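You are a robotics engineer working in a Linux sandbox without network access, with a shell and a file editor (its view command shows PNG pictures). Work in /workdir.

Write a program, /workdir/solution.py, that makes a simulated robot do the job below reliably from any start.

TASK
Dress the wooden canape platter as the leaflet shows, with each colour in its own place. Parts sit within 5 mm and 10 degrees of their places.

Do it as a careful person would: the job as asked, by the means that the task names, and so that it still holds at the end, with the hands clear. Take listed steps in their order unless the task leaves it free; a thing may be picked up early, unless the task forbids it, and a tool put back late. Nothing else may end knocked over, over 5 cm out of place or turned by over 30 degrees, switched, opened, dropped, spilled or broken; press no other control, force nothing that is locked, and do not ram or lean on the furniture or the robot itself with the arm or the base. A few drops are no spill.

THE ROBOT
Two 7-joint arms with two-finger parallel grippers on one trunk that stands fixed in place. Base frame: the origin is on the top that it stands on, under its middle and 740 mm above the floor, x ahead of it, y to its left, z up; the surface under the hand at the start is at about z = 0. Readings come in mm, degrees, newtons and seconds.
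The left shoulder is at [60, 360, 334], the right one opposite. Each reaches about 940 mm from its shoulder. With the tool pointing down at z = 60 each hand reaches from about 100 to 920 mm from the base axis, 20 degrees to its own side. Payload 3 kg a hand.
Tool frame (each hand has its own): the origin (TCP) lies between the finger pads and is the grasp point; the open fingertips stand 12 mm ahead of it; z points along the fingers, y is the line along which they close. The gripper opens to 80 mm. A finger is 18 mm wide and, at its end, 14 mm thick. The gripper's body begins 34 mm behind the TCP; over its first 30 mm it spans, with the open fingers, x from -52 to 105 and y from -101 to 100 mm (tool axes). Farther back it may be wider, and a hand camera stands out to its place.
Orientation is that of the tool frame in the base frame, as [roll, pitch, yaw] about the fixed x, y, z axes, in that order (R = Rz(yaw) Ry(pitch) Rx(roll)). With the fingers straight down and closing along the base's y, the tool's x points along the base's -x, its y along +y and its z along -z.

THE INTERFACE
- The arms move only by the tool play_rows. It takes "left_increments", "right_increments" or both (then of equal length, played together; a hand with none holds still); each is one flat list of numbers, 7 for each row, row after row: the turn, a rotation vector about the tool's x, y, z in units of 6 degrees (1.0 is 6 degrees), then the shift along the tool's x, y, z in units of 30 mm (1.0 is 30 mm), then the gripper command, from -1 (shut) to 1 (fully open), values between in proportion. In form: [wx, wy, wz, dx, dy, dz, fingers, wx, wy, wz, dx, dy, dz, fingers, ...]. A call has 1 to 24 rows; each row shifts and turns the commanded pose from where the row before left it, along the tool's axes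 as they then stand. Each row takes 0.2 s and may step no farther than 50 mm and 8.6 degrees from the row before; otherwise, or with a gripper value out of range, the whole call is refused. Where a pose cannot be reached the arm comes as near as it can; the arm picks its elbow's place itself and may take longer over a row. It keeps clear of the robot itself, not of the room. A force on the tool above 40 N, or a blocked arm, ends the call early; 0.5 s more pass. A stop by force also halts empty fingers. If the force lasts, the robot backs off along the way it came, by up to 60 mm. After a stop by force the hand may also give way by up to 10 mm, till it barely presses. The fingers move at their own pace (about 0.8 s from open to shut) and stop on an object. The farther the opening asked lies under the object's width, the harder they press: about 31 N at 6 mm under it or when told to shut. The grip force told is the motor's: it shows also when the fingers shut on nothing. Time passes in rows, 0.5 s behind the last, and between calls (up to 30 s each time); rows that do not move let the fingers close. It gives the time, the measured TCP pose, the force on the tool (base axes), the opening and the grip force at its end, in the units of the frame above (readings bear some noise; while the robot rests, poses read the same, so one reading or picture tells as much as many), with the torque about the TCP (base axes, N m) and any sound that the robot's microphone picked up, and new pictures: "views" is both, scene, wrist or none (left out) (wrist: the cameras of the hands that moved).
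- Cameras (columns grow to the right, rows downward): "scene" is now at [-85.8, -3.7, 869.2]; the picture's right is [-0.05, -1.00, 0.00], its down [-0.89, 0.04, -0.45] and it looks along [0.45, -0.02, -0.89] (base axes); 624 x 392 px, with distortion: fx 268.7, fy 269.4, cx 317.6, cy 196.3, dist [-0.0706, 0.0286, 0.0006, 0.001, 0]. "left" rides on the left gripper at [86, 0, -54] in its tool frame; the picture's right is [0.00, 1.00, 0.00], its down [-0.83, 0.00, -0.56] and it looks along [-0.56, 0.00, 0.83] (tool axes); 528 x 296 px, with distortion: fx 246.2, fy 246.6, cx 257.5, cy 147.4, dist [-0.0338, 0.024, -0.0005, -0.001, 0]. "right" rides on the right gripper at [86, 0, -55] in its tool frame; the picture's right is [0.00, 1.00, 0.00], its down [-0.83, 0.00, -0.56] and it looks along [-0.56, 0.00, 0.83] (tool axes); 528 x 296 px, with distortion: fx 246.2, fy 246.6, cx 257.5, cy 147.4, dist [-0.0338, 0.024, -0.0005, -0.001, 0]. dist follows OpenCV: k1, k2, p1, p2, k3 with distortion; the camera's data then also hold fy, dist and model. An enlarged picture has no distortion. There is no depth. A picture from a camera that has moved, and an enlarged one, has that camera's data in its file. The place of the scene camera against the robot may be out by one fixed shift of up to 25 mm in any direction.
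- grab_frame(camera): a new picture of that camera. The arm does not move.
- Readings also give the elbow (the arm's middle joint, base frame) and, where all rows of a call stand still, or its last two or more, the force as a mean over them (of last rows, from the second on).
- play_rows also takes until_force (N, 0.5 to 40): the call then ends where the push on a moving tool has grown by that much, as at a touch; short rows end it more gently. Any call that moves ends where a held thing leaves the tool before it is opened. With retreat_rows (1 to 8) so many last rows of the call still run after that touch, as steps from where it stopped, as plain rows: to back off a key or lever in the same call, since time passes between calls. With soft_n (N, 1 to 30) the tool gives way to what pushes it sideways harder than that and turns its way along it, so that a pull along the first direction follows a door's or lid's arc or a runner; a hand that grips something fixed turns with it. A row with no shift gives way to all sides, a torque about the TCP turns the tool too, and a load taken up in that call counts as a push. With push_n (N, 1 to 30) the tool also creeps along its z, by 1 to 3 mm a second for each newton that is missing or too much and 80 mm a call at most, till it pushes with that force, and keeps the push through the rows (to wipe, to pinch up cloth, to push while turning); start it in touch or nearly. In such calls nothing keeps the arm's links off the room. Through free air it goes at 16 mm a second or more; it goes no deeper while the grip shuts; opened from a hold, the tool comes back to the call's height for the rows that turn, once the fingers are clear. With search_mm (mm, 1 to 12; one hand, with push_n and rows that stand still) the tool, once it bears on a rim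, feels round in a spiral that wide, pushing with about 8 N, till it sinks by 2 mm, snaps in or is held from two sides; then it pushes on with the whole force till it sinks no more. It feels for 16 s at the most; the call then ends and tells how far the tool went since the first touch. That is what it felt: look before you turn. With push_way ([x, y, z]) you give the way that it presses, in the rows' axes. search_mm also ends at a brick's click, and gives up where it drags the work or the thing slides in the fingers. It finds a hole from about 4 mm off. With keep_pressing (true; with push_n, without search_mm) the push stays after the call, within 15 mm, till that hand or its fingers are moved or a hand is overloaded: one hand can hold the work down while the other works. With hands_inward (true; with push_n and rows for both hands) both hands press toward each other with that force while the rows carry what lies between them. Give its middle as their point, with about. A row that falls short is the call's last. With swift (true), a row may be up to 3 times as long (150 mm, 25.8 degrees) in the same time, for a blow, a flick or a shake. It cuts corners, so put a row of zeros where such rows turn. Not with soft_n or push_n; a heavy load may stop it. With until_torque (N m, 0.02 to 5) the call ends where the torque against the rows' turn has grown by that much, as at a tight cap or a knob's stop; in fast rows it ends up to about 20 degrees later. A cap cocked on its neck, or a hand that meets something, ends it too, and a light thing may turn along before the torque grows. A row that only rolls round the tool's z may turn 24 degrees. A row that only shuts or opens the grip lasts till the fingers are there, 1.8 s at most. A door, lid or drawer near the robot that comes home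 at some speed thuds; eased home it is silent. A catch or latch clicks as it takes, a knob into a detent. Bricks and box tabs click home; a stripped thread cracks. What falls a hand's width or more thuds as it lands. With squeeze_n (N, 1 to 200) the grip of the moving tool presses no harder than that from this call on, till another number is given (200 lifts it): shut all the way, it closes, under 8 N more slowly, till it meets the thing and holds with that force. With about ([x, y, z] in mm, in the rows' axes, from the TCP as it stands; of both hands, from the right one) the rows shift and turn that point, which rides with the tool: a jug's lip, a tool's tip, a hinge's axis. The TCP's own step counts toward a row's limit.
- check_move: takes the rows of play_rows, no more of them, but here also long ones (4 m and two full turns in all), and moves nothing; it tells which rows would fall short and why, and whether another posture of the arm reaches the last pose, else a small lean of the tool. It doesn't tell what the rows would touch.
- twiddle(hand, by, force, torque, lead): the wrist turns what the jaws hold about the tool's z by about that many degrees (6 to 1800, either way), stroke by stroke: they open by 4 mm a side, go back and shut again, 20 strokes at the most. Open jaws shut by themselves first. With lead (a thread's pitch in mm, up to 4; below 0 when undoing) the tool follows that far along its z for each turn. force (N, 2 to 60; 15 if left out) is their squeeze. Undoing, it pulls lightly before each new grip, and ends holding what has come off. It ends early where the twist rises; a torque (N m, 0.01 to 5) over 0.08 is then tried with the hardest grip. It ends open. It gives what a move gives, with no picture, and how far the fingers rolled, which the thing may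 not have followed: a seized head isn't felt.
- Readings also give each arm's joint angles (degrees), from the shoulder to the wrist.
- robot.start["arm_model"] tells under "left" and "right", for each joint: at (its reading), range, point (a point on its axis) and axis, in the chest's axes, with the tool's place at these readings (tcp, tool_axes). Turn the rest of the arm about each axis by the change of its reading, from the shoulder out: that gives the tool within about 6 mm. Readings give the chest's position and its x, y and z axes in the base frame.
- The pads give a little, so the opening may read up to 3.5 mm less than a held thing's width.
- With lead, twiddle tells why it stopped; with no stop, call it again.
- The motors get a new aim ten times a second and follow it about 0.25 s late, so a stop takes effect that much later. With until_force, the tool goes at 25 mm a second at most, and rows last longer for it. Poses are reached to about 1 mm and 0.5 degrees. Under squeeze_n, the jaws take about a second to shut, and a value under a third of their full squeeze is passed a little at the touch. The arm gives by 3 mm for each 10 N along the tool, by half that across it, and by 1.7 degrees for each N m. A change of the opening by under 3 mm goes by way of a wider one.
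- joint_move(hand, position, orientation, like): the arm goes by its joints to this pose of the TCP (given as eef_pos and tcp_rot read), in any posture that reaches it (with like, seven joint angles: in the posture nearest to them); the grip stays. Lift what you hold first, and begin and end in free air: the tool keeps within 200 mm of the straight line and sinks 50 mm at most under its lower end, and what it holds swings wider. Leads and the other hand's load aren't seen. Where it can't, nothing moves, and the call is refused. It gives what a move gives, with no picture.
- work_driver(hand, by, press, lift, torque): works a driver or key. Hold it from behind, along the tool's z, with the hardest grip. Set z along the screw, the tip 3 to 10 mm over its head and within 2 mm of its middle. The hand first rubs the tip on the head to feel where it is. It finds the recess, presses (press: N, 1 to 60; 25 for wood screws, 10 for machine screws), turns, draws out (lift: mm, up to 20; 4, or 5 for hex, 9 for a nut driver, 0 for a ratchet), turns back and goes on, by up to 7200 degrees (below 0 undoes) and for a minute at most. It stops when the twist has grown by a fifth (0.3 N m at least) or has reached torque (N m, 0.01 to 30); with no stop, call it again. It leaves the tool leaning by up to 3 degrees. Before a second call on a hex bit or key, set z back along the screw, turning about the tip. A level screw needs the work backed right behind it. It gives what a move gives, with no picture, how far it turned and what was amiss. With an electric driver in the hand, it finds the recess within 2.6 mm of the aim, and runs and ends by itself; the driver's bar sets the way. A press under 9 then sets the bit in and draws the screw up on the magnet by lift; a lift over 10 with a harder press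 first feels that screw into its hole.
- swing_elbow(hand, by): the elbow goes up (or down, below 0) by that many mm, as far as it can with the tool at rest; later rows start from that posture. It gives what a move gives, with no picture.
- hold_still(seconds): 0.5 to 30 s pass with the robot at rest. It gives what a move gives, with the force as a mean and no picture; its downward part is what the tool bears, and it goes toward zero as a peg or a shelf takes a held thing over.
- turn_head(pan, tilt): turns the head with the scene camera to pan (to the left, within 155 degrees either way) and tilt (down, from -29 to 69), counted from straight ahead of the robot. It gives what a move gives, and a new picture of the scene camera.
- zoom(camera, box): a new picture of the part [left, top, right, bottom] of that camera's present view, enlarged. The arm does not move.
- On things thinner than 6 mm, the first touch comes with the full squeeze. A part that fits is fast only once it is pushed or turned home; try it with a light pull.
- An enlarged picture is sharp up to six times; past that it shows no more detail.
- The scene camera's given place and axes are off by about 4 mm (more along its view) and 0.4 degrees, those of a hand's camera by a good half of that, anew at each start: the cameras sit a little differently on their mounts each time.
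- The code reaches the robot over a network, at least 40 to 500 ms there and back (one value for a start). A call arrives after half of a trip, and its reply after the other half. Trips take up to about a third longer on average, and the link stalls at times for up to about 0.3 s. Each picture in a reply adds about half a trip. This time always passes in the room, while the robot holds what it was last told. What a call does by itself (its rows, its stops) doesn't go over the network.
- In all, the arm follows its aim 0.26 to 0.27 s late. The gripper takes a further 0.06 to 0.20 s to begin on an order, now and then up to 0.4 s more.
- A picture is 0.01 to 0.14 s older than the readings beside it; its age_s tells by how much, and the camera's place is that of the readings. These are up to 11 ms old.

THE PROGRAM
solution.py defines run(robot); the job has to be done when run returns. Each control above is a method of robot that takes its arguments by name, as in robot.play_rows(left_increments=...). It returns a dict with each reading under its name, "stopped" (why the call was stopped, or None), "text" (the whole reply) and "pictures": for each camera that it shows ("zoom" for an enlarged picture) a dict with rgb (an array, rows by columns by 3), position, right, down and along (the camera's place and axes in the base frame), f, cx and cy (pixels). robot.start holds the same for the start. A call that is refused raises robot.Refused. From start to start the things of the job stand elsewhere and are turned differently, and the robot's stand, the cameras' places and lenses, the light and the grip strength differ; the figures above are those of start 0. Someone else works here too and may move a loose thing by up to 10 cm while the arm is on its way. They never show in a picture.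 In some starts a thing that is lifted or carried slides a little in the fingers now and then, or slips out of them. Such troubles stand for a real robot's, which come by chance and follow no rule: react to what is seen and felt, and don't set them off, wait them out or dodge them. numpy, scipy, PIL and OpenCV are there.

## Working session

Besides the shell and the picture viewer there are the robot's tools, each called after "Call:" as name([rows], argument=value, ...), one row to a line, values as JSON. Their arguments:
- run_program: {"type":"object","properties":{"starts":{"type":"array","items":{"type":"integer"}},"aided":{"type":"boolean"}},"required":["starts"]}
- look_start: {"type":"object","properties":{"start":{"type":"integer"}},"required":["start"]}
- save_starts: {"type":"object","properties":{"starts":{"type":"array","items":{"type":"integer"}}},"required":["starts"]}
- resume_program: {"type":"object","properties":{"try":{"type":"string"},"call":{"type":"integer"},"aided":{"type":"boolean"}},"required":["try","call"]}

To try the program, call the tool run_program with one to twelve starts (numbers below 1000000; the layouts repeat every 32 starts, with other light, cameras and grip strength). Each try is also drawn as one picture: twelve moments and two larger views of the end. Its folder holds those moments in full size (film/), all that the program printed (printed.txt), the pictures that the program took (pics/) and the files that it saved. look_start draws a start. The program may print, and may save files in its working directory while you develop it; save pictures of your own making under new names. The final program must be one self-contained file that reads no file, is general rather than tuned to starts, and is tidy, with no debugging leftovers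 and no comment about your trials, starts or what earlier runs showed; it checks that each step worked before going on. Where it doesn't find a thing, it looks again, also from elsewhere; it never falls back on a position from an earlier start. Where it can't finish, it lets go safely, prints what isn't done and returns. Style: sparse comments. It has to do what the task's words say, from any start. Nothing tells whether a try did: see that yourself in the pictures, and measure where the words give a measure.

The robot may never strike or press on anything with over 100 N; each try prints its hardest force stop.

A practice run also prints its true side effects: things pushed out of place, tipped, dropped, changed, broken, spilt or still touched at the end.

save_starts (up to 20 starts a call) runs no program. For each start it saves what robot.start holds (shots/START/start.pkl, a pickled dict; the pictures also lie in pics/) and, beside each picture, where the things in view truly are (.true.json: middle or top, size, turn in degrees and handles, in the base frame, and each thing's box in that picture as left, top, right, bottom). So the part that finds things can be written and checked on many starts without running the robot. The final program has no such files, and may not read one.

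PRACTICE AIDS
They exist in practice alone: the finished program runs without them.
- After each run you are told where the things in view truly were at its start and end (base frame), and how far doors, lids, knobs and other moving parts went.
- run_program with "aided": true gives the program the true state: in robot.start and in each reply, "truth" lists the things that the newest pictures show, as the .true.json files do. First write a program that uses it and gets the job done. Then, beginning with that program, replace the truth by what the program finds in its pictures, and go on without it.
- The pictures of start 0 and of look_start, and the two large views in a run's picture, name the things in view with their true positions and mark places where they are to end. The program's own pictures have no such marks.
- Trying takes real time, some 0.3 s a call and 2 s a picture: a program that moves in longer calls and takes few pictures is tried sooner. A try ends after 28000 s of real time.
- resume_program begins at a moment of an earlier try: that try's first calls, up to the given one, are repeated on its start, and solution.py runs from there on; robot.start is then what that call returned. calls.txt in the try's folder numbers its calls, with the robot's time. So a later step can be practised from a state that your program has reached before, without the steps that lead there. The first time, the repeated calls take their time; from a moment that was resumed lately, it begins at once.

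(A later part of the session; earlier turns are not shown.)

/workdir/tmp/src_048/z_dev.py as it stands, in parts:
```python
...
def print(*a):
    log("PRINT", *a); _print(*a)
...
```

Call:
run_program(starts=[769,772,775,777,778,780,781,782,783,785,787,788])

```text
start 769: the program ran to its end; ended at 1026 s after 504 calls; force stops 0; side effects: none; picture: runs/049_start769/film.png
truly, at the start (base frame, mm): canape platter middle [390.0, 0.0, 24.0], turned -90.0 degrees; tart shell middle [255.0, 93.0, 8.0], turned 141.0 degrees; beetroot cup middle [221.0, -60.0, 11.0], turned 83.0 degrees; mozzarella pearl middle [118.0, -205.0, 11.0], turned 178.0 degrees; salmon cone middle [528.0, 75.0, 11.0], turned -168.0 degrees; tart shell middle [349.0, 304.0, 12.0], turned -56.0 degrees; cucumber cup middle [373.0, -385.0, 11.0], turned -6.0 degrees; cherry tomato middle [287.0, -115.0, 11.0], turned 42.0 degrees; avocado cone middle [526.0, 370.0, 11.0], turned -24.0 degrees; tart shell middle [98.0, 198.0, 8.0], turned 86.0 degrees; beetroot cup middle [192.0, -182.0, 11.0], turned -173.0 degrees; mozzarella pearl middle [488.0, -372.0, 11.0], turned -154.0 degrees; avocado cone middle [511.0, -27.0, 11.0], turned -27.0 degrees; tart shell middle [335.0, 393.0, 8.0], turned 34.0 degrees; cucumber cup middle [376.0, -232.0, 15.0], turned -173.0 degrees; cherry tomato middle [658.0, -226.0, 11.0], turned 72.0 degrees
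truly, at the end (base frame, mm): canape platter middle [390.0, 0.0, 24.0], turned -90.0 degrees; tart shell middle [360.0, 36.0, 23.0], turned 126.0 degrees; beetroot cup middle [360.0, 108.0, 30.0], turned 62.0 degrees; mozzarella pearl middle [359.0, 108.0, 47.0], turned 148.0 degrees; salmon cone middle [435.0, 109.0, 67.0], turned 165.0 degrees; tart shell middle [359.0, 108.0, 23.0], turned -45.0 degrees; cucumber cup middle [360.0, -107.0, 30.0], turned -84.0 degrees; cherry tomato middle [360.0, 37.0, 47.0], turned 55.0 degrees; avocado cone middle [433.0, -35.0, 67.0], turned 105.0 degrees; tart shell middle [361.0, -36.0, 23.0], turned 96.0 degrees; beetroot cup middle [359.0, -36.0, 30.0], turned -154.0 degrees; mozzarella pearl middle [358.0, -37.0, 47.0], turned -97.0 degrees; avocado cone middle [434.0, 36.0, 67.0], turned 153.0 degrees; tart shell middle [360.0, -108.0, 23.0], turned 168.0 degrees; cucumber cup middle [360.0, 36.0, 30.0], turned 178.0 degrees; cherry tomato middle [360.0, -108.0, 47.0], turned 164.0 degrees
the tart is no longer where it was
The platter is dressed.

start 772: the program ran to its end; ended at 1168 s after 539 calls; force stops 0; side effects: none; picture: runs/049_start772/film.png
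truly, at the start (base frame, mm): canape platter middle [348.0, 28.0, 24.0], turned -176.0 degrees; tart shell middle [343.0, 393.0, 8.0], turned 69.0 degrees; beetroot cup middle [376.0, -353.0, 11.0], turned -41.0 degrees; mozzarella pearl middle [217.0, -196.0, 11.0], turned -5.0 degrees; salmon cone middle [144.0, 84.0, 11.0], turned -40.0 degrees; tart shell middle [185.0, 261.0, 8.0], turned 84.0 degrees; cucumber cup middle [378.0, -263.0, 15.0], turned -106.0 degrees; cherry tomato middle [133.0, -77.0, 11.0], turned -149.0 degrees; avocado cone middle [613.0, 363.0, 11.0], turned -77.0 degrees; tart shell middle [264.0, 435.0, 8.0], turned -166.0 degrees; beetroot cup middle [452.0, -271.0, 15.0], turned -10.0 degrees; mozzarella pearl middle [436.0, -93.0, 11.0], turned -39.0 degrees; avocado cone middle [453.0, 358.0, 11.0], turned -61.0 degrees; tart shell middle [351.0, 268.0, 12.0], turned -45.0 degrees; cucumber cup middle [246.0, -115.0, 11.0], turned 23.0 degrees; cherry tomato middle [410.0, -435.0, 11.0], turned 147.0 degrees
truly, at the end (base frame, mm): canape platter middle [348.0, 28.0, 24.0], turned -176.0 degrees; tart shell middle [311.0, 56.0, 23.0], turned -61.0 degrees; beetroot cup middle [309.0, 55.0, 30.0], turned -46.0 degrees; mozzarella pearl middle [310.0, 55.0, 47.0], turned 20.0 degrees; salmon cone middle [459.0, -8.0, 67.0], turned -50.0 degrees; tart shell middle [382.0, 60.0, 23.0], turned 81.0 degrees; cucumber cup middle [239.0, 51.0, 30.0], turned -129.0 degrees; cherry tomato middle [381.0, 60.0, 47.0], turned -103.0 degrees; avocado cone middle [386.0, -14.0, 67.0], turned -164.0 degrees; tart shell middle [238.0, 51.0, 23.0], turned -159.0 degrees; beetroot cup middle [454.0, 65.0, 30.0], turned 16.0 degrees; mozzarella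 pearl middle [454.0, 65.0, 47.0], turned -29.0 degrees; avocado cone middle [315.0, -18.0, 67.0], turned 49.0 degrees; tart shell middle [453.0, 66.0, 23.0], turned -69.0 degrees; cucumber cup middle [381.0, 59.0, 30.0], turned 59.0 degrees; cherry tomato middle [238.0, 50.0, 47.0], turned -131.0 degrees
the tart is no longer where it was
the tart slipped out of the fingers
the fingers do not get down to the salmon
the avocado slipped out of the fingers
The platter is dressed.

start 775: the program ran to its end; ended at 1075 s after 480 calls; force stops 0; side effects: none; picture: runs/049_start775/film.png
truly, at the start (base frame, mm): canape platter middle [368.0, -78.0, 24.0], turned 150.0 degrees; tart shell middle [493.0, 318.0, 8.0], turned 145.0 degrees; beetroot cup middle [450.0, -256.0, 15.0], turned -11.0 degrees; mozzarella pearl middle [381.0, -471.0, 11.0], turned -20.0 degrees; salmon cone middle [387.0, 105.0, 11.0], turned -67.0 degrees; tart shell middle [321.0, 178.0, 12.0], turned 105.0 degrees; cucumber cup middle [495.0, -439.0, 11.0], turned -119.0 degrees; cherry tomato middle [179.0, -365.0, 11.0], turned 39.0 degrees; avocado cone middle [590.0, 276.0, 11.0], turned -158.0 degrees; tart shell middle [236.0, 306.0, 12.0], turned -45.0 degrees; beetroot cup middle [619.0, -290.0, 11.0], turned -145.0 degrees; mozzarella pearl middle [404.0, -416.0, 11.0], turned 126.0 degrees; avocado cone middle [468.0, 113.0, 11.0], turned -52.0 degrees; tart shell middle [321.0, 291.0, 12.0], turned 145.0 degrees; cucumber cup middle [142.0, -233.0, 11.0], turned 134.0 degrees; cherry tomato middle [480.0, -340.0, 15.0], turned 90.0 degrees
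truly, at the end (base frame, mm): canape platter middle [368.0, -78.0, 24.0], turned 149.0 degrees; tart shell middle [289.0, 1.0, 23.0], turned -166.0 degrees; beetroot cup middle [476.0, -108.0, 30.0], turned -7.0 degrees; mozzarella pearl middle [353.0, -34.0, 47.0], turned 38.0 degrees; salmon cone middle [439.0, -171.0, 67.0], turned -125.0 degrees; tart shell middle [476.0, -108.0, 23.0], turned 73.0 degrees; cucumber cup middle [289.0, 3.0, 30.0], turned -10.0 degrees; cherry tomato middle [290.0, 3.0, 47.0], turned 72.0 degrees; avocado cone middle [315.0, -97.0, 67.0], turned -117.0 degrees; tart shell middle [354.0, -35.0, 23.0], turned -26.0 degrees; beetroot cup middle [353.0, -35.0, 30.0], turned -82.0 degrees; mozzarella pearl middle [476.0, -107.0, 47.0], turned 169.0 degrees; avocado cone middle [376.0, -134.0, 67.0], turned -25.0 degrees; tart shell middle [414.0, -70.0, 23.0], turned 95.0 degrees; cucumber cup middle [414.0, -71.0, 30.0], turned 93.0 degrees; cherry tomato middle [414.0, -71.0, 47.0], turned 133.0 degrees
the avocado slipped out of the fingers
the fingers do not get down to the avocado
The platter is dressed.

start 777: the program ran to its end; ended at 948 s after 450 calls; force stops 0; side effects: none; picture: runs/049_start777/film.png
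truly, at the start (base frame, mm): canape platter middle [399.0, -100.0, 24.0], turned -88.0 degrees; tart shell middle [361.0, 222.0, 12.0], turned -20.0 degrees; beetroot cup middle [270.0, -508.0, 11.0], turned -91.0 degrees; mozzarella pearl middle [203.0, -53.0, 11.0], turned -171.0 degrees; salmon cone middle [278.0, -38.0, 11.0], turned 170.0 degrees; tart shell middle [277.0, 133.0, 12.0], turned 107.0 degrees; cucumber cup middle [527.0, -206.0, 11.0], turned -10.0 degrees; cherry tomato middle [193.0, -158.0, 11.0], turned -178.0 degrees; avocado cone middle [538.0, 54.0, 11.0], turned 177.0 degrees; tart shell middle [133.0, 213.0, 8.0], turned -69.0 degrees; beetroot cup middle [543.0, -477.0, 11.0], turned 73.0 degrees; mozzarella pearl middle [632.0, -421.0, 11.0], turned -45.0 degrees; avocado cone middle [601.0, 269.0, 11.0], turned 165.0 degrees; tart shell middle [357.0, 133.0, 12.0], turned 141.0 degrees; cucumber cup middle [375.0, -339.0, 15.0], turned 175.0 degrees; cherry tomato middle [643.0, -356.0, 11.0], turned 147.0 degrees
truly, at the end (base frame, mm): canape platter middle [399.0, -100.0, 24.0], turned -88.0 degrees; tart shell middle [370.0, -138.0, 23.0], turned -33.0 degrees; beetroot cup middle [370.0, -137.0, 30.0], turned -11.0 degrees; mozzarella pearl middle [365.0, 6.0, 47.0], turned 166.0 degrees; salmon cone middle [438.0, 9.0, 67.0], turned -132.0 degrees; tart shell middle [367.0, -67.0, 23.0], turned 118.0 degrees; cucumber cup middle [368.0, -66.0, 30.0], turned 16.0 degrees; cherry tomato middle [367.0, -65.0, 47.0], turned -162.0 degrees; avocado cone middle [444.0, -135.0, 67.0], turned 122.0 degrees; tart shell middle [374.0, -211.0, 23.0], turned -49.0 degrees; beetroot cup middle [365.0, 5.0, 30.0], turned 164.0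 degrees; mozzarella pearl middle [371.0, -137.0, 47.0], turned 37.0 degrees; avocado cone middle [442.0, -62.0, 67.0], turned 158.0 degrees; tart shell middle [364.0, 5.0, 23.0], turned 147.0 degrees; cucumber cup middle [373.0, -210.0, 30.0], turned -163.0 degrees; cherry tomato middle [373.0, -210.0, 47.0], turned -132.0 degrees
The platter is dressed.

start 778: the program ran to its end; ended at 883 s after 462 calls; force stops 0; side effects: none; picture: runs/049_start778/film.png
truly, at the start (base frame, mm): canape platter middle [386.0, 7.0, 24.0], turned -90.0 degrees; tart shell middle [247.0, 95.0, 8.0], turned -123.0 degrees; beetroot cup middle [283.0, -307.0, 15.0], turned 41.0 degrees; mozzarella pearl middle [373.0, -431.0, 11.0], turned -28.0 degrees; salmon cone middle [648.0, 280.0, 11.0], turned 134.0 degrees; tart shell middle [149.0, 215.0, 8.0], turned 29.0 degrees; cucumber cup middle [253.0, -104.0, 11.0], turned -98.0 degrees; cherry tomato middle [185.0, -202.0, 11.0], turned 15.0 degrees; avocado cone middle [550.0, 382.0, 11.0], turned 163.0 degrees; tart shell middle [437.0, 373.0, 8.0], turned -2.0 degrees; beetroot cup middle [239.0, 5.0, 11.0], turned -158.0 degrees; mozzarella pearl middle [368.0, -374.0, 11.0], turned 23.0 degrees; avocado cone middle [547.0, 180.0, 11.0], turned -46.0 degrees; tart shell middle [515.0, 68.0, 8.0], turned -98.0 degrees; cucumber cup middle [335.0, -203.0, 15.0], turned 40.0 degrees; cherry tomato middle [458.0, -414.0, 11.0], turned 82.0 degrees
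truly, at the end (base frame, mm): canape platter middle [386.0, 7.0, 24.0], turned -90.0 degrees; tart shell middle [357.0, 115.0, 23.0], turned -112.0 degrees; beetroot cup middle [356.0, -29.0, 30.0], turned 65.0 degrees; mozzarella pearl middle [357.0, -28.0, 47.0], turned 13.0 degrees; salmon cone middle [430.0, -101.0, 67.0], turned -94.0 degrees; tart shell middle [356.0, -29.0, 23.0], turned 69.0 degrees; cucumber cup middle [355.0, -101.0, 30.0], turned -55.0 degrees; cherry tomato middle [356.0, 44.0, 47.0], turned 55.0 degrees; avocado cone middle [431.0, 44.0, 67.0], turned -134.0 degrees; tart shell middle [356.0, -100.0, 23.0], turned -107.0 degrees; beetroot cup middle [356.0, 116.0, 30.0], turned -139.0 degrees; mozzarella pearl middle [357.0, 116.0, 47.0], turned 75.0 degrees; avocado cone middle [430.0, -29.0, 67.0], turned -117.0 degrees; tart shell middle [355.0, 43.0, 23.0], turned -115.0 degrees; cucumber cup middle [356.0, 43.0, 30.0], turned 50.0 degrees; cherry tomato middle [356.0, -101.0, 47.0], turned 124.0 degrees
the cucumber is no longer where it was
The platter is dressed.

start 780: the program ran to its end; ended at 1015 s after 489 calls; force stops 0; side effects: none; picture: runs/049_start780/film.png
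truly, at the start (base frame, mm): canape platter middle [379.0, -102.0, 24.0], turned -89.0 degrees; tart shell middle [260.0, 236.0, 12.0], turned 53.0 degrees; beetroot cup middle [261.0, -58.0, 11.0], turned -95.0 degrees; mozzarella pearl middle [253.0, -3.0, 11.0], turned 123.0 degrees; salmon cone middle [629.0, 189.0, 11.0], turned -83.0 degrees; tart shell middle [176.0, -15.0, 8.0], turned -112.0 degrees; cucumber cup middle [197.0, -138.0, 11.0], turned -157.0 degrees; cherry tomato middle [530.0, -242.0, 11.0], turned 1.0 degrees; avocado cone middle [516.0, 254.0, 11.0], turned -44.0 degrees; tart shell middle [150.0, 159.0, 8.0], turned 123.0 degrees; beetroot cup middle [230.0, -384.0, 11.0], turned -87.0 degrees; mozzarella pearl middle [599.0, -354.0, 11.0], turned -62.0 degrees; avocado cone middle [503.0, -122.0, 11.0], turned 10.0 degrees; tart shell middle [372.0, 155.0, 12.0], turned -37.0 degrees; cucumber cup middle [317.0, -402.0, 15.0], turned -85.0 degrees; cherry tomato middle [630.0, -440.0, 11.0], turned -62.0 degrees
truly, at the end (base frame, mm): canape platter middle [379.0, -102.0, 24.0], turned -89.0 degrees; tart shell middle [349.0, -140.0, 23.0], turned 14.0 degrees; beetroot cup middle [347.0, 5.0, 30.0], turned -106.0 degrees; mozzarella pearl middle [347.0, 5.0, 47.0], turned 110.0 degrees; salmon cone middle [424.0, -209.0, 67.0], turned -61.0 degrees; tart shell middle [348.0, -66.0, 23.0], turned -124.0 degrees; cucumber cup middle [348.0, -66.0, 30.0], turned -152.0 degrees; cherry tomato middle [349.0, -66.0, 47.0], turned -12.0 degrees; avocado cone middle [423.0, -138.0, 67.0], turned 44.0 degrees; tart shell middle [351.0, -210.0, 23.0], turned 122.0 degrees; beetroot cup middle [349.0, -140.0, 30.0], turned -127.0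 degrees; mozzarella pearl middle [349.0, -139.0, 47.0], turned 26.0 degrees; avocado cone middle [422.0, -65.0, 67.0], turned -125.0 degrees; tart shell middle [346.0, 6.0, 23.0], turned -51.0 degrees; cucumber cup middle [353.0, -212.0, 30.0], turned -124.0 degrees; cherry tomato middle [352.0, -211.0, 47.0], turned 9.0 degrees
the tart was not caught
the fingers do not get down to the tart
The platter is dressed.

start 781: the program ran to its end; ended at 1396 s after 539 calls; force stops 0; side effects: none; picture: runs/049_start781/film.png
truly, at the start (base frame, mm): canape platter middle [365.0, -104.0, 24.0], turned -91.0 degrees; tart shell middle [537.0, 37.0, 8.0], turned 21.0 degrees; beetroot cup middle [526.0, -53.0, 11.0], turned -100.0 degrees; mozzarella pearl middle [470.0, -93.0, 11.0], turned 167.0 degrees; salmon cone middle [599.0, 274.0, 11.0], turned 179.0 degrees; tart shell middle [188.0, -99.0, 8.0], turned 19.0 degrees; cucumber cup middle [361.0, -329.0, 15.0], turned 158.0 degrees; cherry tomato middle [556.0, -356.0, 11.0], turned 112.0 degrees; avocado cone middle [473.0, 271.0, 11.0], turned 99.0 degrees; tart shell middle [417.0, 288.0, 8.0], turned -71.0 degrees; beetroot cup middle [316.0, -405.0, 15.0], turned -105.0 degrees; mozzarella pearl middle [150.0, -164.0, 11.0], turned 123.0 degrees; avocado cone middle [662.0, 187.0, 11.0], turned 24.0 degrees; tart shell middle [167.0, 194.0, 8.0], turned 141.0 degrees; cucumber cup middle [533.0, -270.0, 11.0], turned -178.0 degrees; cherry tomato middle [485.0, -244.0, 11.0], turned 118.0 degrees
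truly, at the end (base frame, mm): canape platter middle [365.0, -104.0, 24.0], turned -91.0 degrees; tart shell middle [337.0, -68.0, 23.0], turned -68.0 degrees; beetroot cup middle [338.0, 5.0, 30.0], turned -142.0 degrees; mozzarella pearl middle [338.0, 5.0, 47.0], turned 155.0 degrees; salmon cone middle [407.0, -214.0, 67.0], turned -29.0 degrees; tart shell middle [338.0, 5.0, 23.0], turned -19.0 degrees; cucumber cup middle [336.0, -67.0, 30.0], turned 168.0 degrees; cherry tomato middle [333.0, -211.0, 47.0], turned -158.0 degrees; avocado cone middle [409.0, -141.0, 67.0], turned 102.0 degrees; tart shell middle [334.0, -211.0, 23.0], turned -121.0 degrees; beetroot cup middle [335.0, -141.0, 30.0], turned -144.0 degrees; mozzarella pearl middle [334.0, -141.0, 47.0], turned 136.0 degrees; avocado cone middle [410.0, -69.0, 67.0], turned -118.0 degrees; tart shell middle [334.0, -140.0, 23.0], turned -180.0 degrees; cucumber cup middle [333.0, -211.0, 30.0], turned 172.0 degrees; cherry tomato middle [337.0, -68.0, 47.0], turned -23.0 degrees
the tomato slipped out of the fingers
the avocado slipped out of the fingers
the avocado slipped out of the fingers
the avocado does not go into its place
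The platter is dressed.

start 782: the program ran to its end; ended at 1350 s after 554 calls; force stops 0; side effects: none; picture: runs/049_start782/film.png
truly, at the start (base frame, mm): canape platter middle [290.0, -600.0, 24.0], turned -90.0 degrees; tart shell middle [279.0, -294.0, 12.0], turned -88.0 degrees; beetroot cup middle [36.0, -895.0, 11.0], turned -2.0 degrees; mozzarella pearl middle [146.0, -634.0, 11.0], turned -93.0 degrees; salmon cone middle [101.0, -186.0, 11.0], turned -33.0 degrees; tart shell middle [137.0, -491.0, 8.0], turned -167.0 degrees; cucumber cup middle [394.0, -509.0, 11.0], turned 2.0 degrees; cherry tomato middle [41.0, -740.0, 11.0], turned 118.0 degrees; avocado cone middle [405.0, -453.0, 11.0], turned 85.0 degrees; tart shell middle [425.0, -236.0, 8.0], turned -149.0 degrees; beetroot cup middle [175.0, -683.0, 11.0], turned 127.0 degrees; mozzarella pearl middle [290.0, -986.0, 11.0], turned 120.0 degrees; avocado cone middle [419.0, -578.0, 11.0], turned 49.0 degrees; tart shell middle [198.0, -405.0, 12.0], turned 85.0 degrees; cucumber cup middle [430.0, -743.0, 11.0], turned -7.0 degrees; cherry tomato middle [-8.0, -677.0, 11.0], turned 65.0 degrees
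truly, at the end (base frame, mm): canape platter middle [290.0, -600.0, 24.0], turned -90.0 degrees; tart shell middle [259.0, -636.0, 23.0], turned -135.0 degrees; beetroot cup middle [261.0, -635.0, 30.0], turned 31.0 degrees; mozzarella pearl middle [260.0, -492.0, 47.0], turned -83.0 degrees; salmon cone middle [335.0, -708.0, 67.0], turned -132.0 degrees; tart shell middle [261.0, -490.0, 23.0], turned 104.0 degrees; cucumber cup middle [260.0, -563.0, 30.0], turned -48.0 degrees; cherry tomato middle [260.0, -564.0, 47.0], turned 152.0 degrees; avocado cone middle [335.0, -636.0, 67.0], turned -177.0 degrees; tart shell middle [260.0, -562.0, 23.0], turned -139.0 degrees; beetroot cup middle [260.0, -492.0, 30.0], turned 127.0 degrees; mozzarella pearl middle [260.0, -636.0, 47.0], turned 155.0 degrees; avocado cone middle [335.0, -564.0, 67.0], turned 172.0 degrees; tart shell middle [261.0, -707.0, 23.0], turned -16.0 degrees; cucumber cup middle [260.0, -708.0, 30.0], turned -20.0 degrees; cherry tomato middle [260.0, -709.0, 47.0], turned 99.0 degrees
the tart has gone from its place
The platter is dressed.

start 783: the program ran to its end; ended at 1034 s after 457 calls; force stops 0; side effects: none; picture: runs/049_start783/film.png
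truly, at the start (base frame, mm): canape platter middle [390.0, 0.0, 24.0], turned -90.0 degrees; tart shell middle [231.0, 135.0, 8.0], turned 73.0 degrees; beetroot cup middle [587.0, -354.0, 11.0], turned -107.0 degrees; mozzarella pearl middle [326.0, -415.0, 11.0], turned -140.0 degrees; salmon cone middle [514.0, 157.0, 11.0], turned -111.0 degrees; tart shell middle [198.0, -44.0, 8.0], turned -165.0 degrees; cucumber cup middle [282.0, 61.0, 11.0], turned 126.0 degrees; cherry tomato middle [614.0, -260.0, 11.0], turned 60.0 degrees; avocado cone middle [505.0, 63.0, 11.0], turned 148.0 degrees; tart shell middle [231.0, 245.0, 12.0], turned -87.0 degrees; beetroot cup middle [358.0, -289.0, 15.0], turned -46.0 degrees; mozzarella pearl middle [532.0, -78.0, 11.0], turned -105.0 degrees; avocado cone middle [681.0, 300.0, 11.0], turned -170.0 degrees; tart shell middle [606.0, 301.0, 8.0], turned 158.0 degrees; cucumber cup middle [172.0, -209.0, 11.0], turned -20.0 degrees; cherry tomato middle [531.0, -23.0, 11.0], turned -89.0 degrees
truly, at the end (base frame, mm): canape platter middle [390.0, 0.0, 24.0], turned -90.0 degrees; tart shell middle [359.0, 107.0, 23.0], turned 56.0 degrees; beetroot cup middle [359.0, -37.0, 30.0], turned -52.0 degrees; mozzarella pearl middle [360.0, -37.0, 47.0], turned 163.0 degrees; salmon cone middle [434.0, 108.0, 67.0], turned 83.0 degrees; tart shell middle [360.0, 37.0, 23.0], turned -176.0 degrees; cucumber cup middle [361.0, 36.0, 30.0], turned 126.0 degrees; cherry tomato middle [361.0, -108.0, 47.0], turned 131.0 degrees; avocado cone middle [434.0, 36.0, 67.0], turned -119.0 degrees; tart shell middle [361.0, -36.0, 23.0], turned -127.0 degrees; beetroot cup middle [360.0, 109.0, 30.0], turned -28.0 degrees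; mozzarella pearl middle [361.0, 108.0, 47.0], turned -104.0 degrees; avocado cone middle [434.0, -36.0, 67.0], turned -107.0 degrees; tart shell middle [360.0, -108.0, 23.0], turned 68.0 degrees; cucumber cup middle [361.0, -109.0, 30.0], turned 2.0 degrees; cherry tomato middle [360.0, 36.0, 47.0], turned -117.0 degrees
the tart was not caught
The platter is dressed.

start 785: the program ran to its end; ended at 1102 s after 461 calls; force stops 0; side effects: none; picture: runs/049_start785/film.png
truly, at the start (base frame, mm): canape platter middle [335.0, 7.0, 24.0], turned -180.0 degrees; tart shell middle [162.0, 261.0, 8.0], turned -179.0 degrees; beetroot cup middle [168.0, -282.0, 11.0], turned 14.0 degrees; mozzarella pearl middle [580.0, -292.0, 11.0], turned 5.0 degrees; salmon cone middle [552.0, 31.0, 11.0], turned -38.0 degrees; tart shell middle [277.0, 180.0, 12.0], turned 106.0 degrees; cucumber cup middle [363.0, -161.0, 11.0], turned 115.0 degrees; cherry tomato middle [460.0, -455.0, 11.0], turned 28.0 degrees; avocado cone middle [613.0, 361.0, 11.0], turned -36.0 degrees; tart shell middle [604.0, 206.0, 8.0], turned 175.0 degrees; beetroot cup middle [414.0, -218.0, 11.0], turned -125.0 degrees; mozzarella pearl middle [178.0, -212.0, 11.0], turned -2.0 degrees; avocado cone middle [527.0, 111.0, 11.0], turned 100.0 degrees; tart shell middle [357.0, 179.0, 12.0], turned 140.0 degrees; cucumber cup middle [261.0, -164.0, 11.0], turned 89.0 degrees; cherry tomato middle [287.0, -114.0, 11.0], turned 126.0 degrees
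truly, at the end (base frame, mm): canape platter middle [335.0, 7.0, 24.0], turned -180.0 degrees; tart shell middle [299.0, 37.0, 23.0], turned -122.0 degrees; beetroot cup middle [299.0, 37.0, 30.0], turned -27.0 degrees; mozzarella pearl middle [444.0, 38.0, 47.0], turned 63.0 degrees; salmon cone middle [227.0, -38.0, 67.0], turned 161.0 degrees; tart shell middle [370.0, 36.0, 23.0], turned 98.0 degrees; cucumber cup middle [369.0, 37.0, 30.0], turned 125.0 degrees; cherry tomato middle [227.0, 36.0, 47.0], turned 156.0 degrees; avocado cone middle [371.0, -37.0, 67.0], turned -164.0 degrees; tart shell middle [227.0, 38.0, 23.0], turned -16.0 degrees; beetroot cup middle [443.0, 38.0, 30.0], turned -117.0 degrees; mozzarella pearl middle [298.0, 38.0, 47.0], turned -43.0 degrees; avocado cone middle [300.0, -37.0, 67.0], turned -160.0 degrees; tart shell middle [443.0, 39.0, 23.0], turned 119.0 degrees; cucumber cup middle [227.0, 35.0, 30.0], turned 109.0 degrees; cherry tomato middle [370.0, 37.0, 47.0], turned 163.0 degrees
The platter is dressed.

start 787: the program ran to its end; ended at 1173 s after 504 calls; force stops 0; side effects: none; picture: runs/049_start787/film.png
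truly, at the start (base frame, mm): canape platter middle [390.0, -400.0, 24.0], turned -90.0 degrees; tart shell middle [202.0, -241.0, 8.0], turned 126.0 degrees; beetroot cup middle [660.0, -713.0, 11.0], turned 68.0 degrees; mozzarella pearl middle [602.0, -732.0, 11.0], turned -174.0 degrees; salmon cone middle [299.0, -6.0, 11.0], turned 115.0 degrees; tart shell middle [361.0, -61.0, 12.0], turned 172.0 degrees; cucumber cup middle [138.0, -704.0, 11.0], turned 27.0 degrees; cherry tomato middle [571.0, -672.0, 11.0], turned -58.0 degrees; avocado cone middle [270.0, -386.0, 11.0], turned 177.0 degrees; tart shell middle [468.0, -44.0, 8.0], turned 56.0 degrees; beetroot cup middle [154.0, -447.0, 11.0], turned 93.0 degrees; mozzarella pearl middle [204.0, -482.0, 11.0], turned 98.0 degrees; avocado cone middle [630.0, -34.0, 11.0], turned -30.0 degrees; tart shell middle [527.0, -431.0, 8.0], turned -138.0 degrees; cucumber cup middle [153.0, -565.0, 11.0], turned -11.0 degrees; cherry tomato middle [412.0, -786.0, 11.0], turned 117.0 degrees
truly, at the end (base frame, mm): canape platter middle [390.0, -400.0, 24.0], turned -90.0 degrees; tart shell middle [362.0, -291.0, 23.0], turned -175.0 degrees; beetroot cup middle [361.0, -437.0, 30.0], turned 160.0 degrees; mozzarella pearl middle [361.0, -436.0, 47.0], turned -95.0 degrees; salmon cone middle [434.0, -292.0, 67.0], turned -12.0 degrees; tart shell middle [360.0, -436.0, 23.0], turned 135.0 degrees; cucumber cup middle [361.0, -508.0, 30.0], turned 62.0 degrees; cherry tomato middle [361.0, -364.0, 47.0], turned 3.0 degrees; avocado cone middle [435.0, -364.0, 67.0], turned 19.0 degrees; tart shell middle [359.0, -507.0, 23.0], turned -36.0 degrees; beetroot cup middle [360.0, -291.0, 30.0], turned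 -146.0 degrees; mozzarella pearl middle [361.0, -292.0, 47.0], turned 129.0 degrees; avocado cone middle [435.0, -435.0, 67.0], turned -3.0 degrees; tart shell middle [360.0, -364.0, 23.0], turned -87.0 degrees; cucumber cup middle [360.0, -364.0, 30.0], turned 49.0 degrees; cherry tomato middle [362.0, -508.0, 47.0], turned 123.0 degrees
the beetroot was not caught
the salmon slipped out of the fingers
The platter is dressed.

start 788: the program ran to its end; ended at 1109 s after 499 calls; force stops 0; side effects: none; picture: runs/049_start788/film.png
truly, at the start (base frame, mm): canape platter middle [395.0, -102.0, 24.0], turned -88.0 degrees; tart shell middle [203.0, -111.0, 8.0], turned 108.0 degrees; beetroot cup middle [277.0, -362.0, 15.0], turned 180.0 degrees; mozzarella pearl middle [513.0, -110.0, 11.0], turned -129.0 degrees; salmon cone middle [111.0, 155.0, 11.0], turned 132.0 degrees; tart shell middle [176.0, 54.0, 8.0], turned -82.0 degrees; cucumber cup middle [430.0, -490.0, 11.0], turned -36.0 degrees; cherry tomato middle [226.0, -193.0, 11.0], turned 72.0 degrees; avocado cone middle [654.0, 169.0, 11.0], turned 74.0 degrees; tart shell middle [416.0, 297.0, 8.0], turned -178.0 degrees; beetroot cup middle [589.0, -460.0, 11.0], turned 19.0 degrees; avocado cone middle [502.0, -32.0, 19.0], turned 74.0 degrees; tart shell middle [272.0, 290.0, 8.0], turned -138.0 degrees; cucumber cup middle [516.0, -257.0, 11.0], turned 44.0 degrees; cherry tomato middle [262.0, -239.0, 11.0], turned -80.0 degrees; salmon cone middle [285.0, -18.0, 11.0], turned -173.0 degrees
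truly, at the end (base frame, mm): canape platter middle [395.0, -102.0, 24.0], turned -88.0 degrees; tart shell middle [363.0, -67.0, 23.0], turned 89.0 degrees; beetroot cup middle [361.0, 6.0, 30.0], turned -160.0 degrees; mozzarella pearl middle [362.0, 5.0, 47.0], turned -107.0 degrees; salmon cone middle [443.0, -208.0, 67.0], turned -136.0 degrees; tart shell middle [361.0, 6.0, 23.0], turned -104.0 degrees; cucumber cup middle [369.0, -211.0, 30.0], turned 25.0 degrees; cherry tomato middle [364.0, -67.0, 47.0], turned 80.0 degrees; avocado cone middle [440.0, -136.0, 67.0], turned -120.0 degrees; tart shell middle [366.0, -140.0, 23.0], turned 168.0 degrees; beetroot cup middle [364.0, -138.0, 30.0], turned 64.0 degrees; mozzarella pearl middle [365.0, -139.0, 47.0], turned 162.0 degrees; avocado cone middle [438.0, -65.0, 67.0], turned -140.0 degrees; tart shell middle [369.0, -210.0, 23.0], turned -66.0 degrees; cucumber cup middle [364.0, -67.0, 30.0], turned 83.0 degrees; cherry tomato middle [370.0, -212.0, 47.0], turned -75.0 degrees
the fingers do not get down to the tart
the avocado does not go into its place
The platter is dressed.
```

```bash
cd /workdir && ls runs/049_start769 runs/049_start769/film | head -40; ls runs/049_start769/pics | tail -6; cat tmp/t51.py | head -40
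```

```text
runs/049_start769:
calls.txt
film
film.png
pics
printed.txt
solution.py

runs/049_start769/film:
00_0s.png
01_40s.png
02_77s.png
03_122s.png
04_172s.png
05_243s.png
06_341s.png
07_471s.png
08_652s.png
09_768s.png
10_897s.png
11_1026s.png
547_left.json
547_left.png
554_left.json
554_left.png
558_left.json
558_left.png
exec(open('/workdir/tmp/dev.py').read())
import re
def vec(s): return np.array([float(x) for x in s.split()])
rows={}
for run in sorted(sum([glob.glob(f'/workdir/runs/{r}_*') for r in sys.argv[1].split(',')],[])):
    o=pickle.load(open(run+'/out.pkl','rb')); L=open(run+'/log.txt').read().split('\n')
    for i,l in enumerate(L[:-2]):
        m=re.match(r'\[\d+s v(\d+)\] held (\w+) (\w+) \[(.*?)\].*shift\(tool\) \[(.*?)\]',l); m2=re.match(r'.* lowered \[(.*?)\] (\w+)',L[i+1]); m3=re.match(r'.* placed \w+ \w+ \[(.*?)\].*score ([\d.]+).*off \[(.*?)\]',L[i+2])
        if m and m2 and m3:
            e=o['log'][int(m[1])]; p,R=toolof(e['r'],m[3]); off=vec(m3[3]); miss=vec(m2[1])
            y=unit(R[:,1]*[1,1,0]); x=np.cross(y,-UP); d=off-miss*[1,1,0]
            pk=[re.match(r'.* lowered \[(.*?)\]',q) for q in L[max(i-5,0):i]]; pk=[vec(q[1]) for q in pk if q]
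            rows.setdefault(SHAPE[m[2]],[]).append((run[-3:],m[1],m[2][:4],m[3][0],round(np.degrees(np.arcsin(R[2,0]))),m2[2][0],miss[2],pk[-1][2] if pk else 0,round(miss@x,1),round(miss@y,1),round(d@x,1),round(d@y,1),round(length(off),1)))
for s,r in rows.items():
    a=np.array([x[6:] for x in r]); print(s,len(r),'mean',a.mean(0),'sd',a.std(0),'max off',a[:,-1].max())
    for x in r:
        if x[-1]>2.6: print('  ',*x)
```

View /workdir/runs/049_start781/film.png

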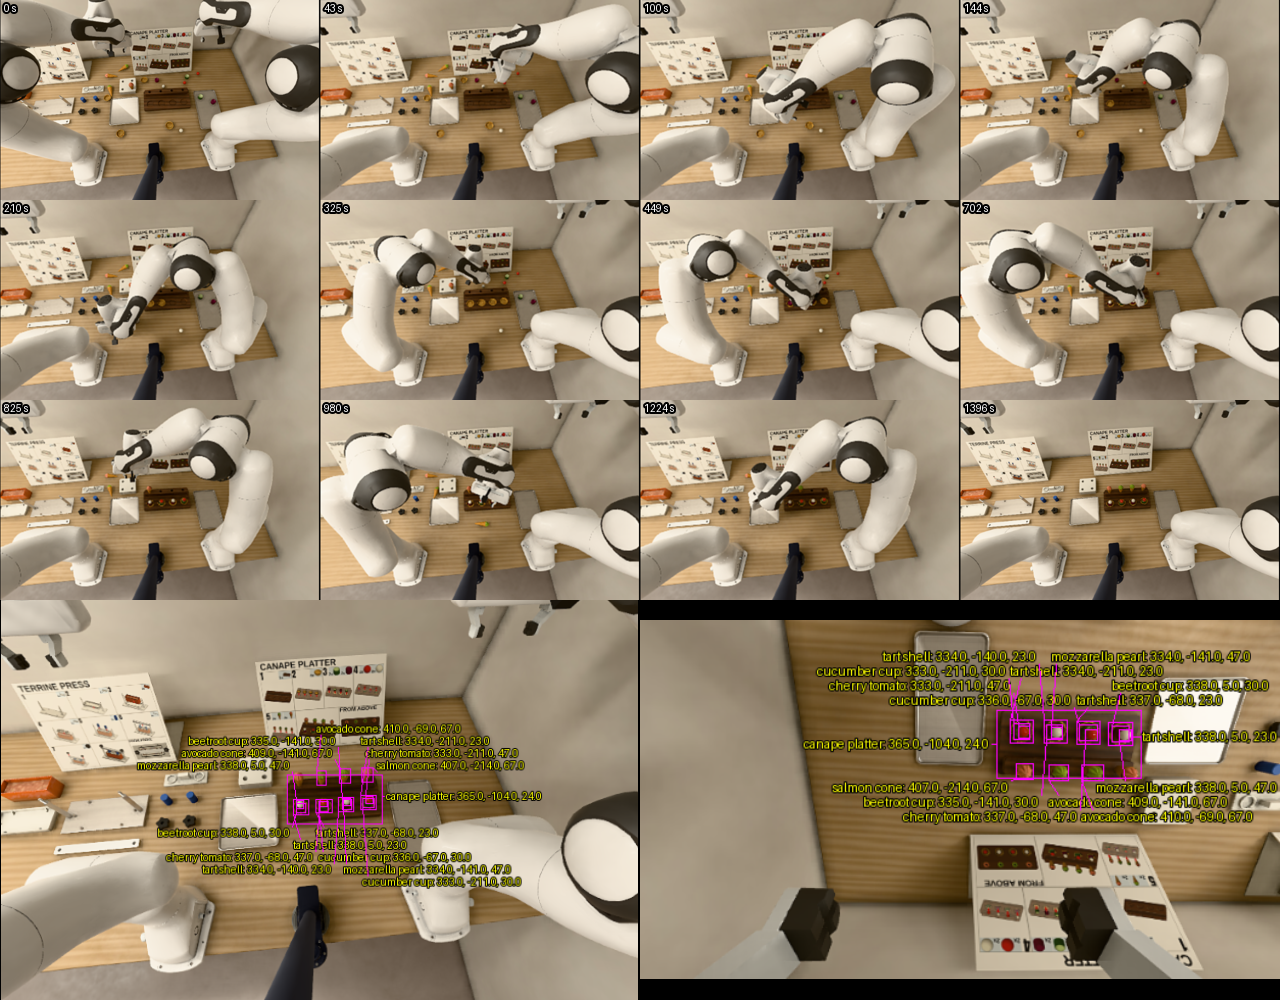

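```bash
cd /workdir && cat > tmp/meas.py <<'EOF'
import numpy as np, sys
K={'t':('tart',-30,23,(-108,-36,36,108)),'b':('beet',-30,30,(-108,36)),'c':('cuc',-30,30,(-36,108)),'m':('mozz',-30,47,(-108,36)),'o':('tom',-30,47,(-36,108)),'s':('salmon',44,67,(-108,108)),'a':('avo',44,67,(-36,36))}
for line in sys.stdin:
    f=line.split(';'); n,x,y,yaw=f[0].split(); x,y,yaw=float(x),float(y),np.radians(float(yaw))
    R=np.array([[np.cos(yaw),-np.sin(yaw)],[np.sin(yaw),np.cos(yaw)]]); out=[]; used=set()
    for e in f[1:]:
        k,px,py=e.split(); l=(np.array([float(px),float(py)])-[x,y])@R
        d,c=min((np.hypot(l[0]-c,l[1]-K[k][1]),c) for c in K[k][3]); out.append((round(d,1),K[k][0])); used.add((k,c))
    print(n,len(out),'distinct',len(used),'worst',max(out))
EOF
python tmp/meas.py <<'EOF'
769 390 0 -90;t 360 36;b 360 108;m 359 108;s 435 109;t 359 108;c 360 -107;o 360 37;a 433 -35;t 361 -36;b 359 -36;m 358 -37;a 434 36;t 360 -108;c 360 36;o 360 -108
772 348 28 -176;t 311 56;b 309 55;m 310 55;s 459 -8;t 382 60;c 239 51;o 381 60;a 386 -14;t 238 51;b 454 65;m 454 65;a 315 -18;t 453 66;c 381 59;o 238 50
775 368 -78 149.4;t 289 1;b 476 -108;m 353 -34;s 439 -171;t 476 -108;c 289 3;o 290 3;a 315 -97;t 354 -35;b 353 -35;m 476 -107;a 376 -134;t 414 -70;c 414 -71;o 414 -71
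777 399 -100 -88;t 370 -138;b 370 -137;m 365 6;s 438 9;t 367 -67;c 368 -66;o 367 -65;a 444 -135;t 374 -211;b 365 5;m 371 -137;a 442 -62;t 364 5;c 373 -210;o 373 -210
778 386 7 -90;t 357 115;b 356 -29;m 357 -28;s 430 -101;t 356 -29;c 355 -101;o 356 44;a 431 44;t 356 -100;b 356 116;m 357 116;a 430 -29;t 355 43;c 356 43;o 356 -101
780 379 -102 -89;t 349 -140;b 347 5;m 347 5;s 424 -209;t 348 -66;c 348 -66;o 349 -66;a 423 -138;t 351 -210;b 349 -140;m 349 -139;a 422 -65;t 346 6;c 353 -212;o 352 -211
781 365 -104 -91;t 337 -68;b 338 5;m 338 5;s 407 -214;t 338 5;c 336 -67;o 333 -211;a 409 -141;t 334 -211;b 335 -141;m 334 -141;a 410 -69;t 334 -140;c 333 -211;o 337 -68
782 290 -600 -90;t 259 -636;b 261 -635;m 260 -492;s 335 -708;t 261 -490;c 260 -563;o 260 -564;a 335 -636;t 260 -562;b 260 -492;m 260 -636;a 335 -564;t 261 -707;c 260 -708;o 260 -709
783 390 0 -90;t 359 107;b 359 -37;m 360 -37;s 434 108;t 360 37;c 361 36;o 361 -108;a 434 36;t 361 -36;b 360 109;m 361 108;a 434 -36;t 360 -108;c 361 -109;o 360 36
785 335 7 -180;t 299 37;b 299 37;m 444 38;s 227 -38;t 370 36;c 369 37;o 227 36;a 371 -37;t 227 38;b 443 38;m 298 38;a 300 -37;t 443 39;c 227 35;o 370 37
787 390 -400 -90;t 362 -291;b 361 -437;m 361 -436;s 434 -292;t 360 -436;c 361 -508;o 361 -364;a 435 -364;t 359 -507;b 360 -291;m 361 -292;a 435 -435;t 360 -364;c 360 -364;o 362 -508
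788 395 -102 -88;t 363 -67;b 361 6;m 362 5;s 443 -208;t 361 6;c 369 -211;o 364 -67;a 440 -136;t 366 -140;b 364 -138;m 365 -139;a 438 -65;t 369 -210;c 364 -67;o 370 -212
EOF
cat > tmp/last.py <<'EOF'
import glob,sys,cv2,numpy as np
ims=[]
for run in sorted(glob.glob(f'/workdir/runs/{sys.argv[1]}_*')):
    p=sorted(glob.glob(run+'/pics/*.png'))[-1]; im=cv2.imread(p); im=cv2.resize(im,(528,296))
    cv2.putText(im,run.split('start')[1],(5,20),0,0.7,(0,255,255),2); ims.append(im)
while len(ims)%3: ims.append(ims[0]*0)
cv2.imwrite('/workdir/tmp/g.png',np.vstack([np.hstack(ims[i:i+3]) for i in range(0,len(ims),3)]))
EOF
python tmp/last.py 049
```

```text
769 15 distinct 15 worst (np.float64(2.2), 'mozz')
772 15 distinct 15 worst (np.float64(1.7), 'cuc')
775 15 distinct 15 worst (np.float64(2.2), 'tart')
777 15 distinct 15 worst (np.float64(2.4), 'tart')
778 15 distinct 15 worst (np.float64(1.4), 'mozz')
780 15 distinct 15 worst (np.float64(2.6), 'cuc')
781 15 distinct 15 worst (np.float64(1.7), 'beet')
782 15 distinct 15 worst (np.float64(2.2), 'tart')
783 15 distinct 15 worst (np.float64(1.4), 'tart')
785 15 distinct 15 worst (np.float64(2.0), 'tart')
787 15 distinct 15 worst (np.float64(2.2), 'tart')
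788 15 distinct 15 worst (np.float64(2.5), 'beet')
```

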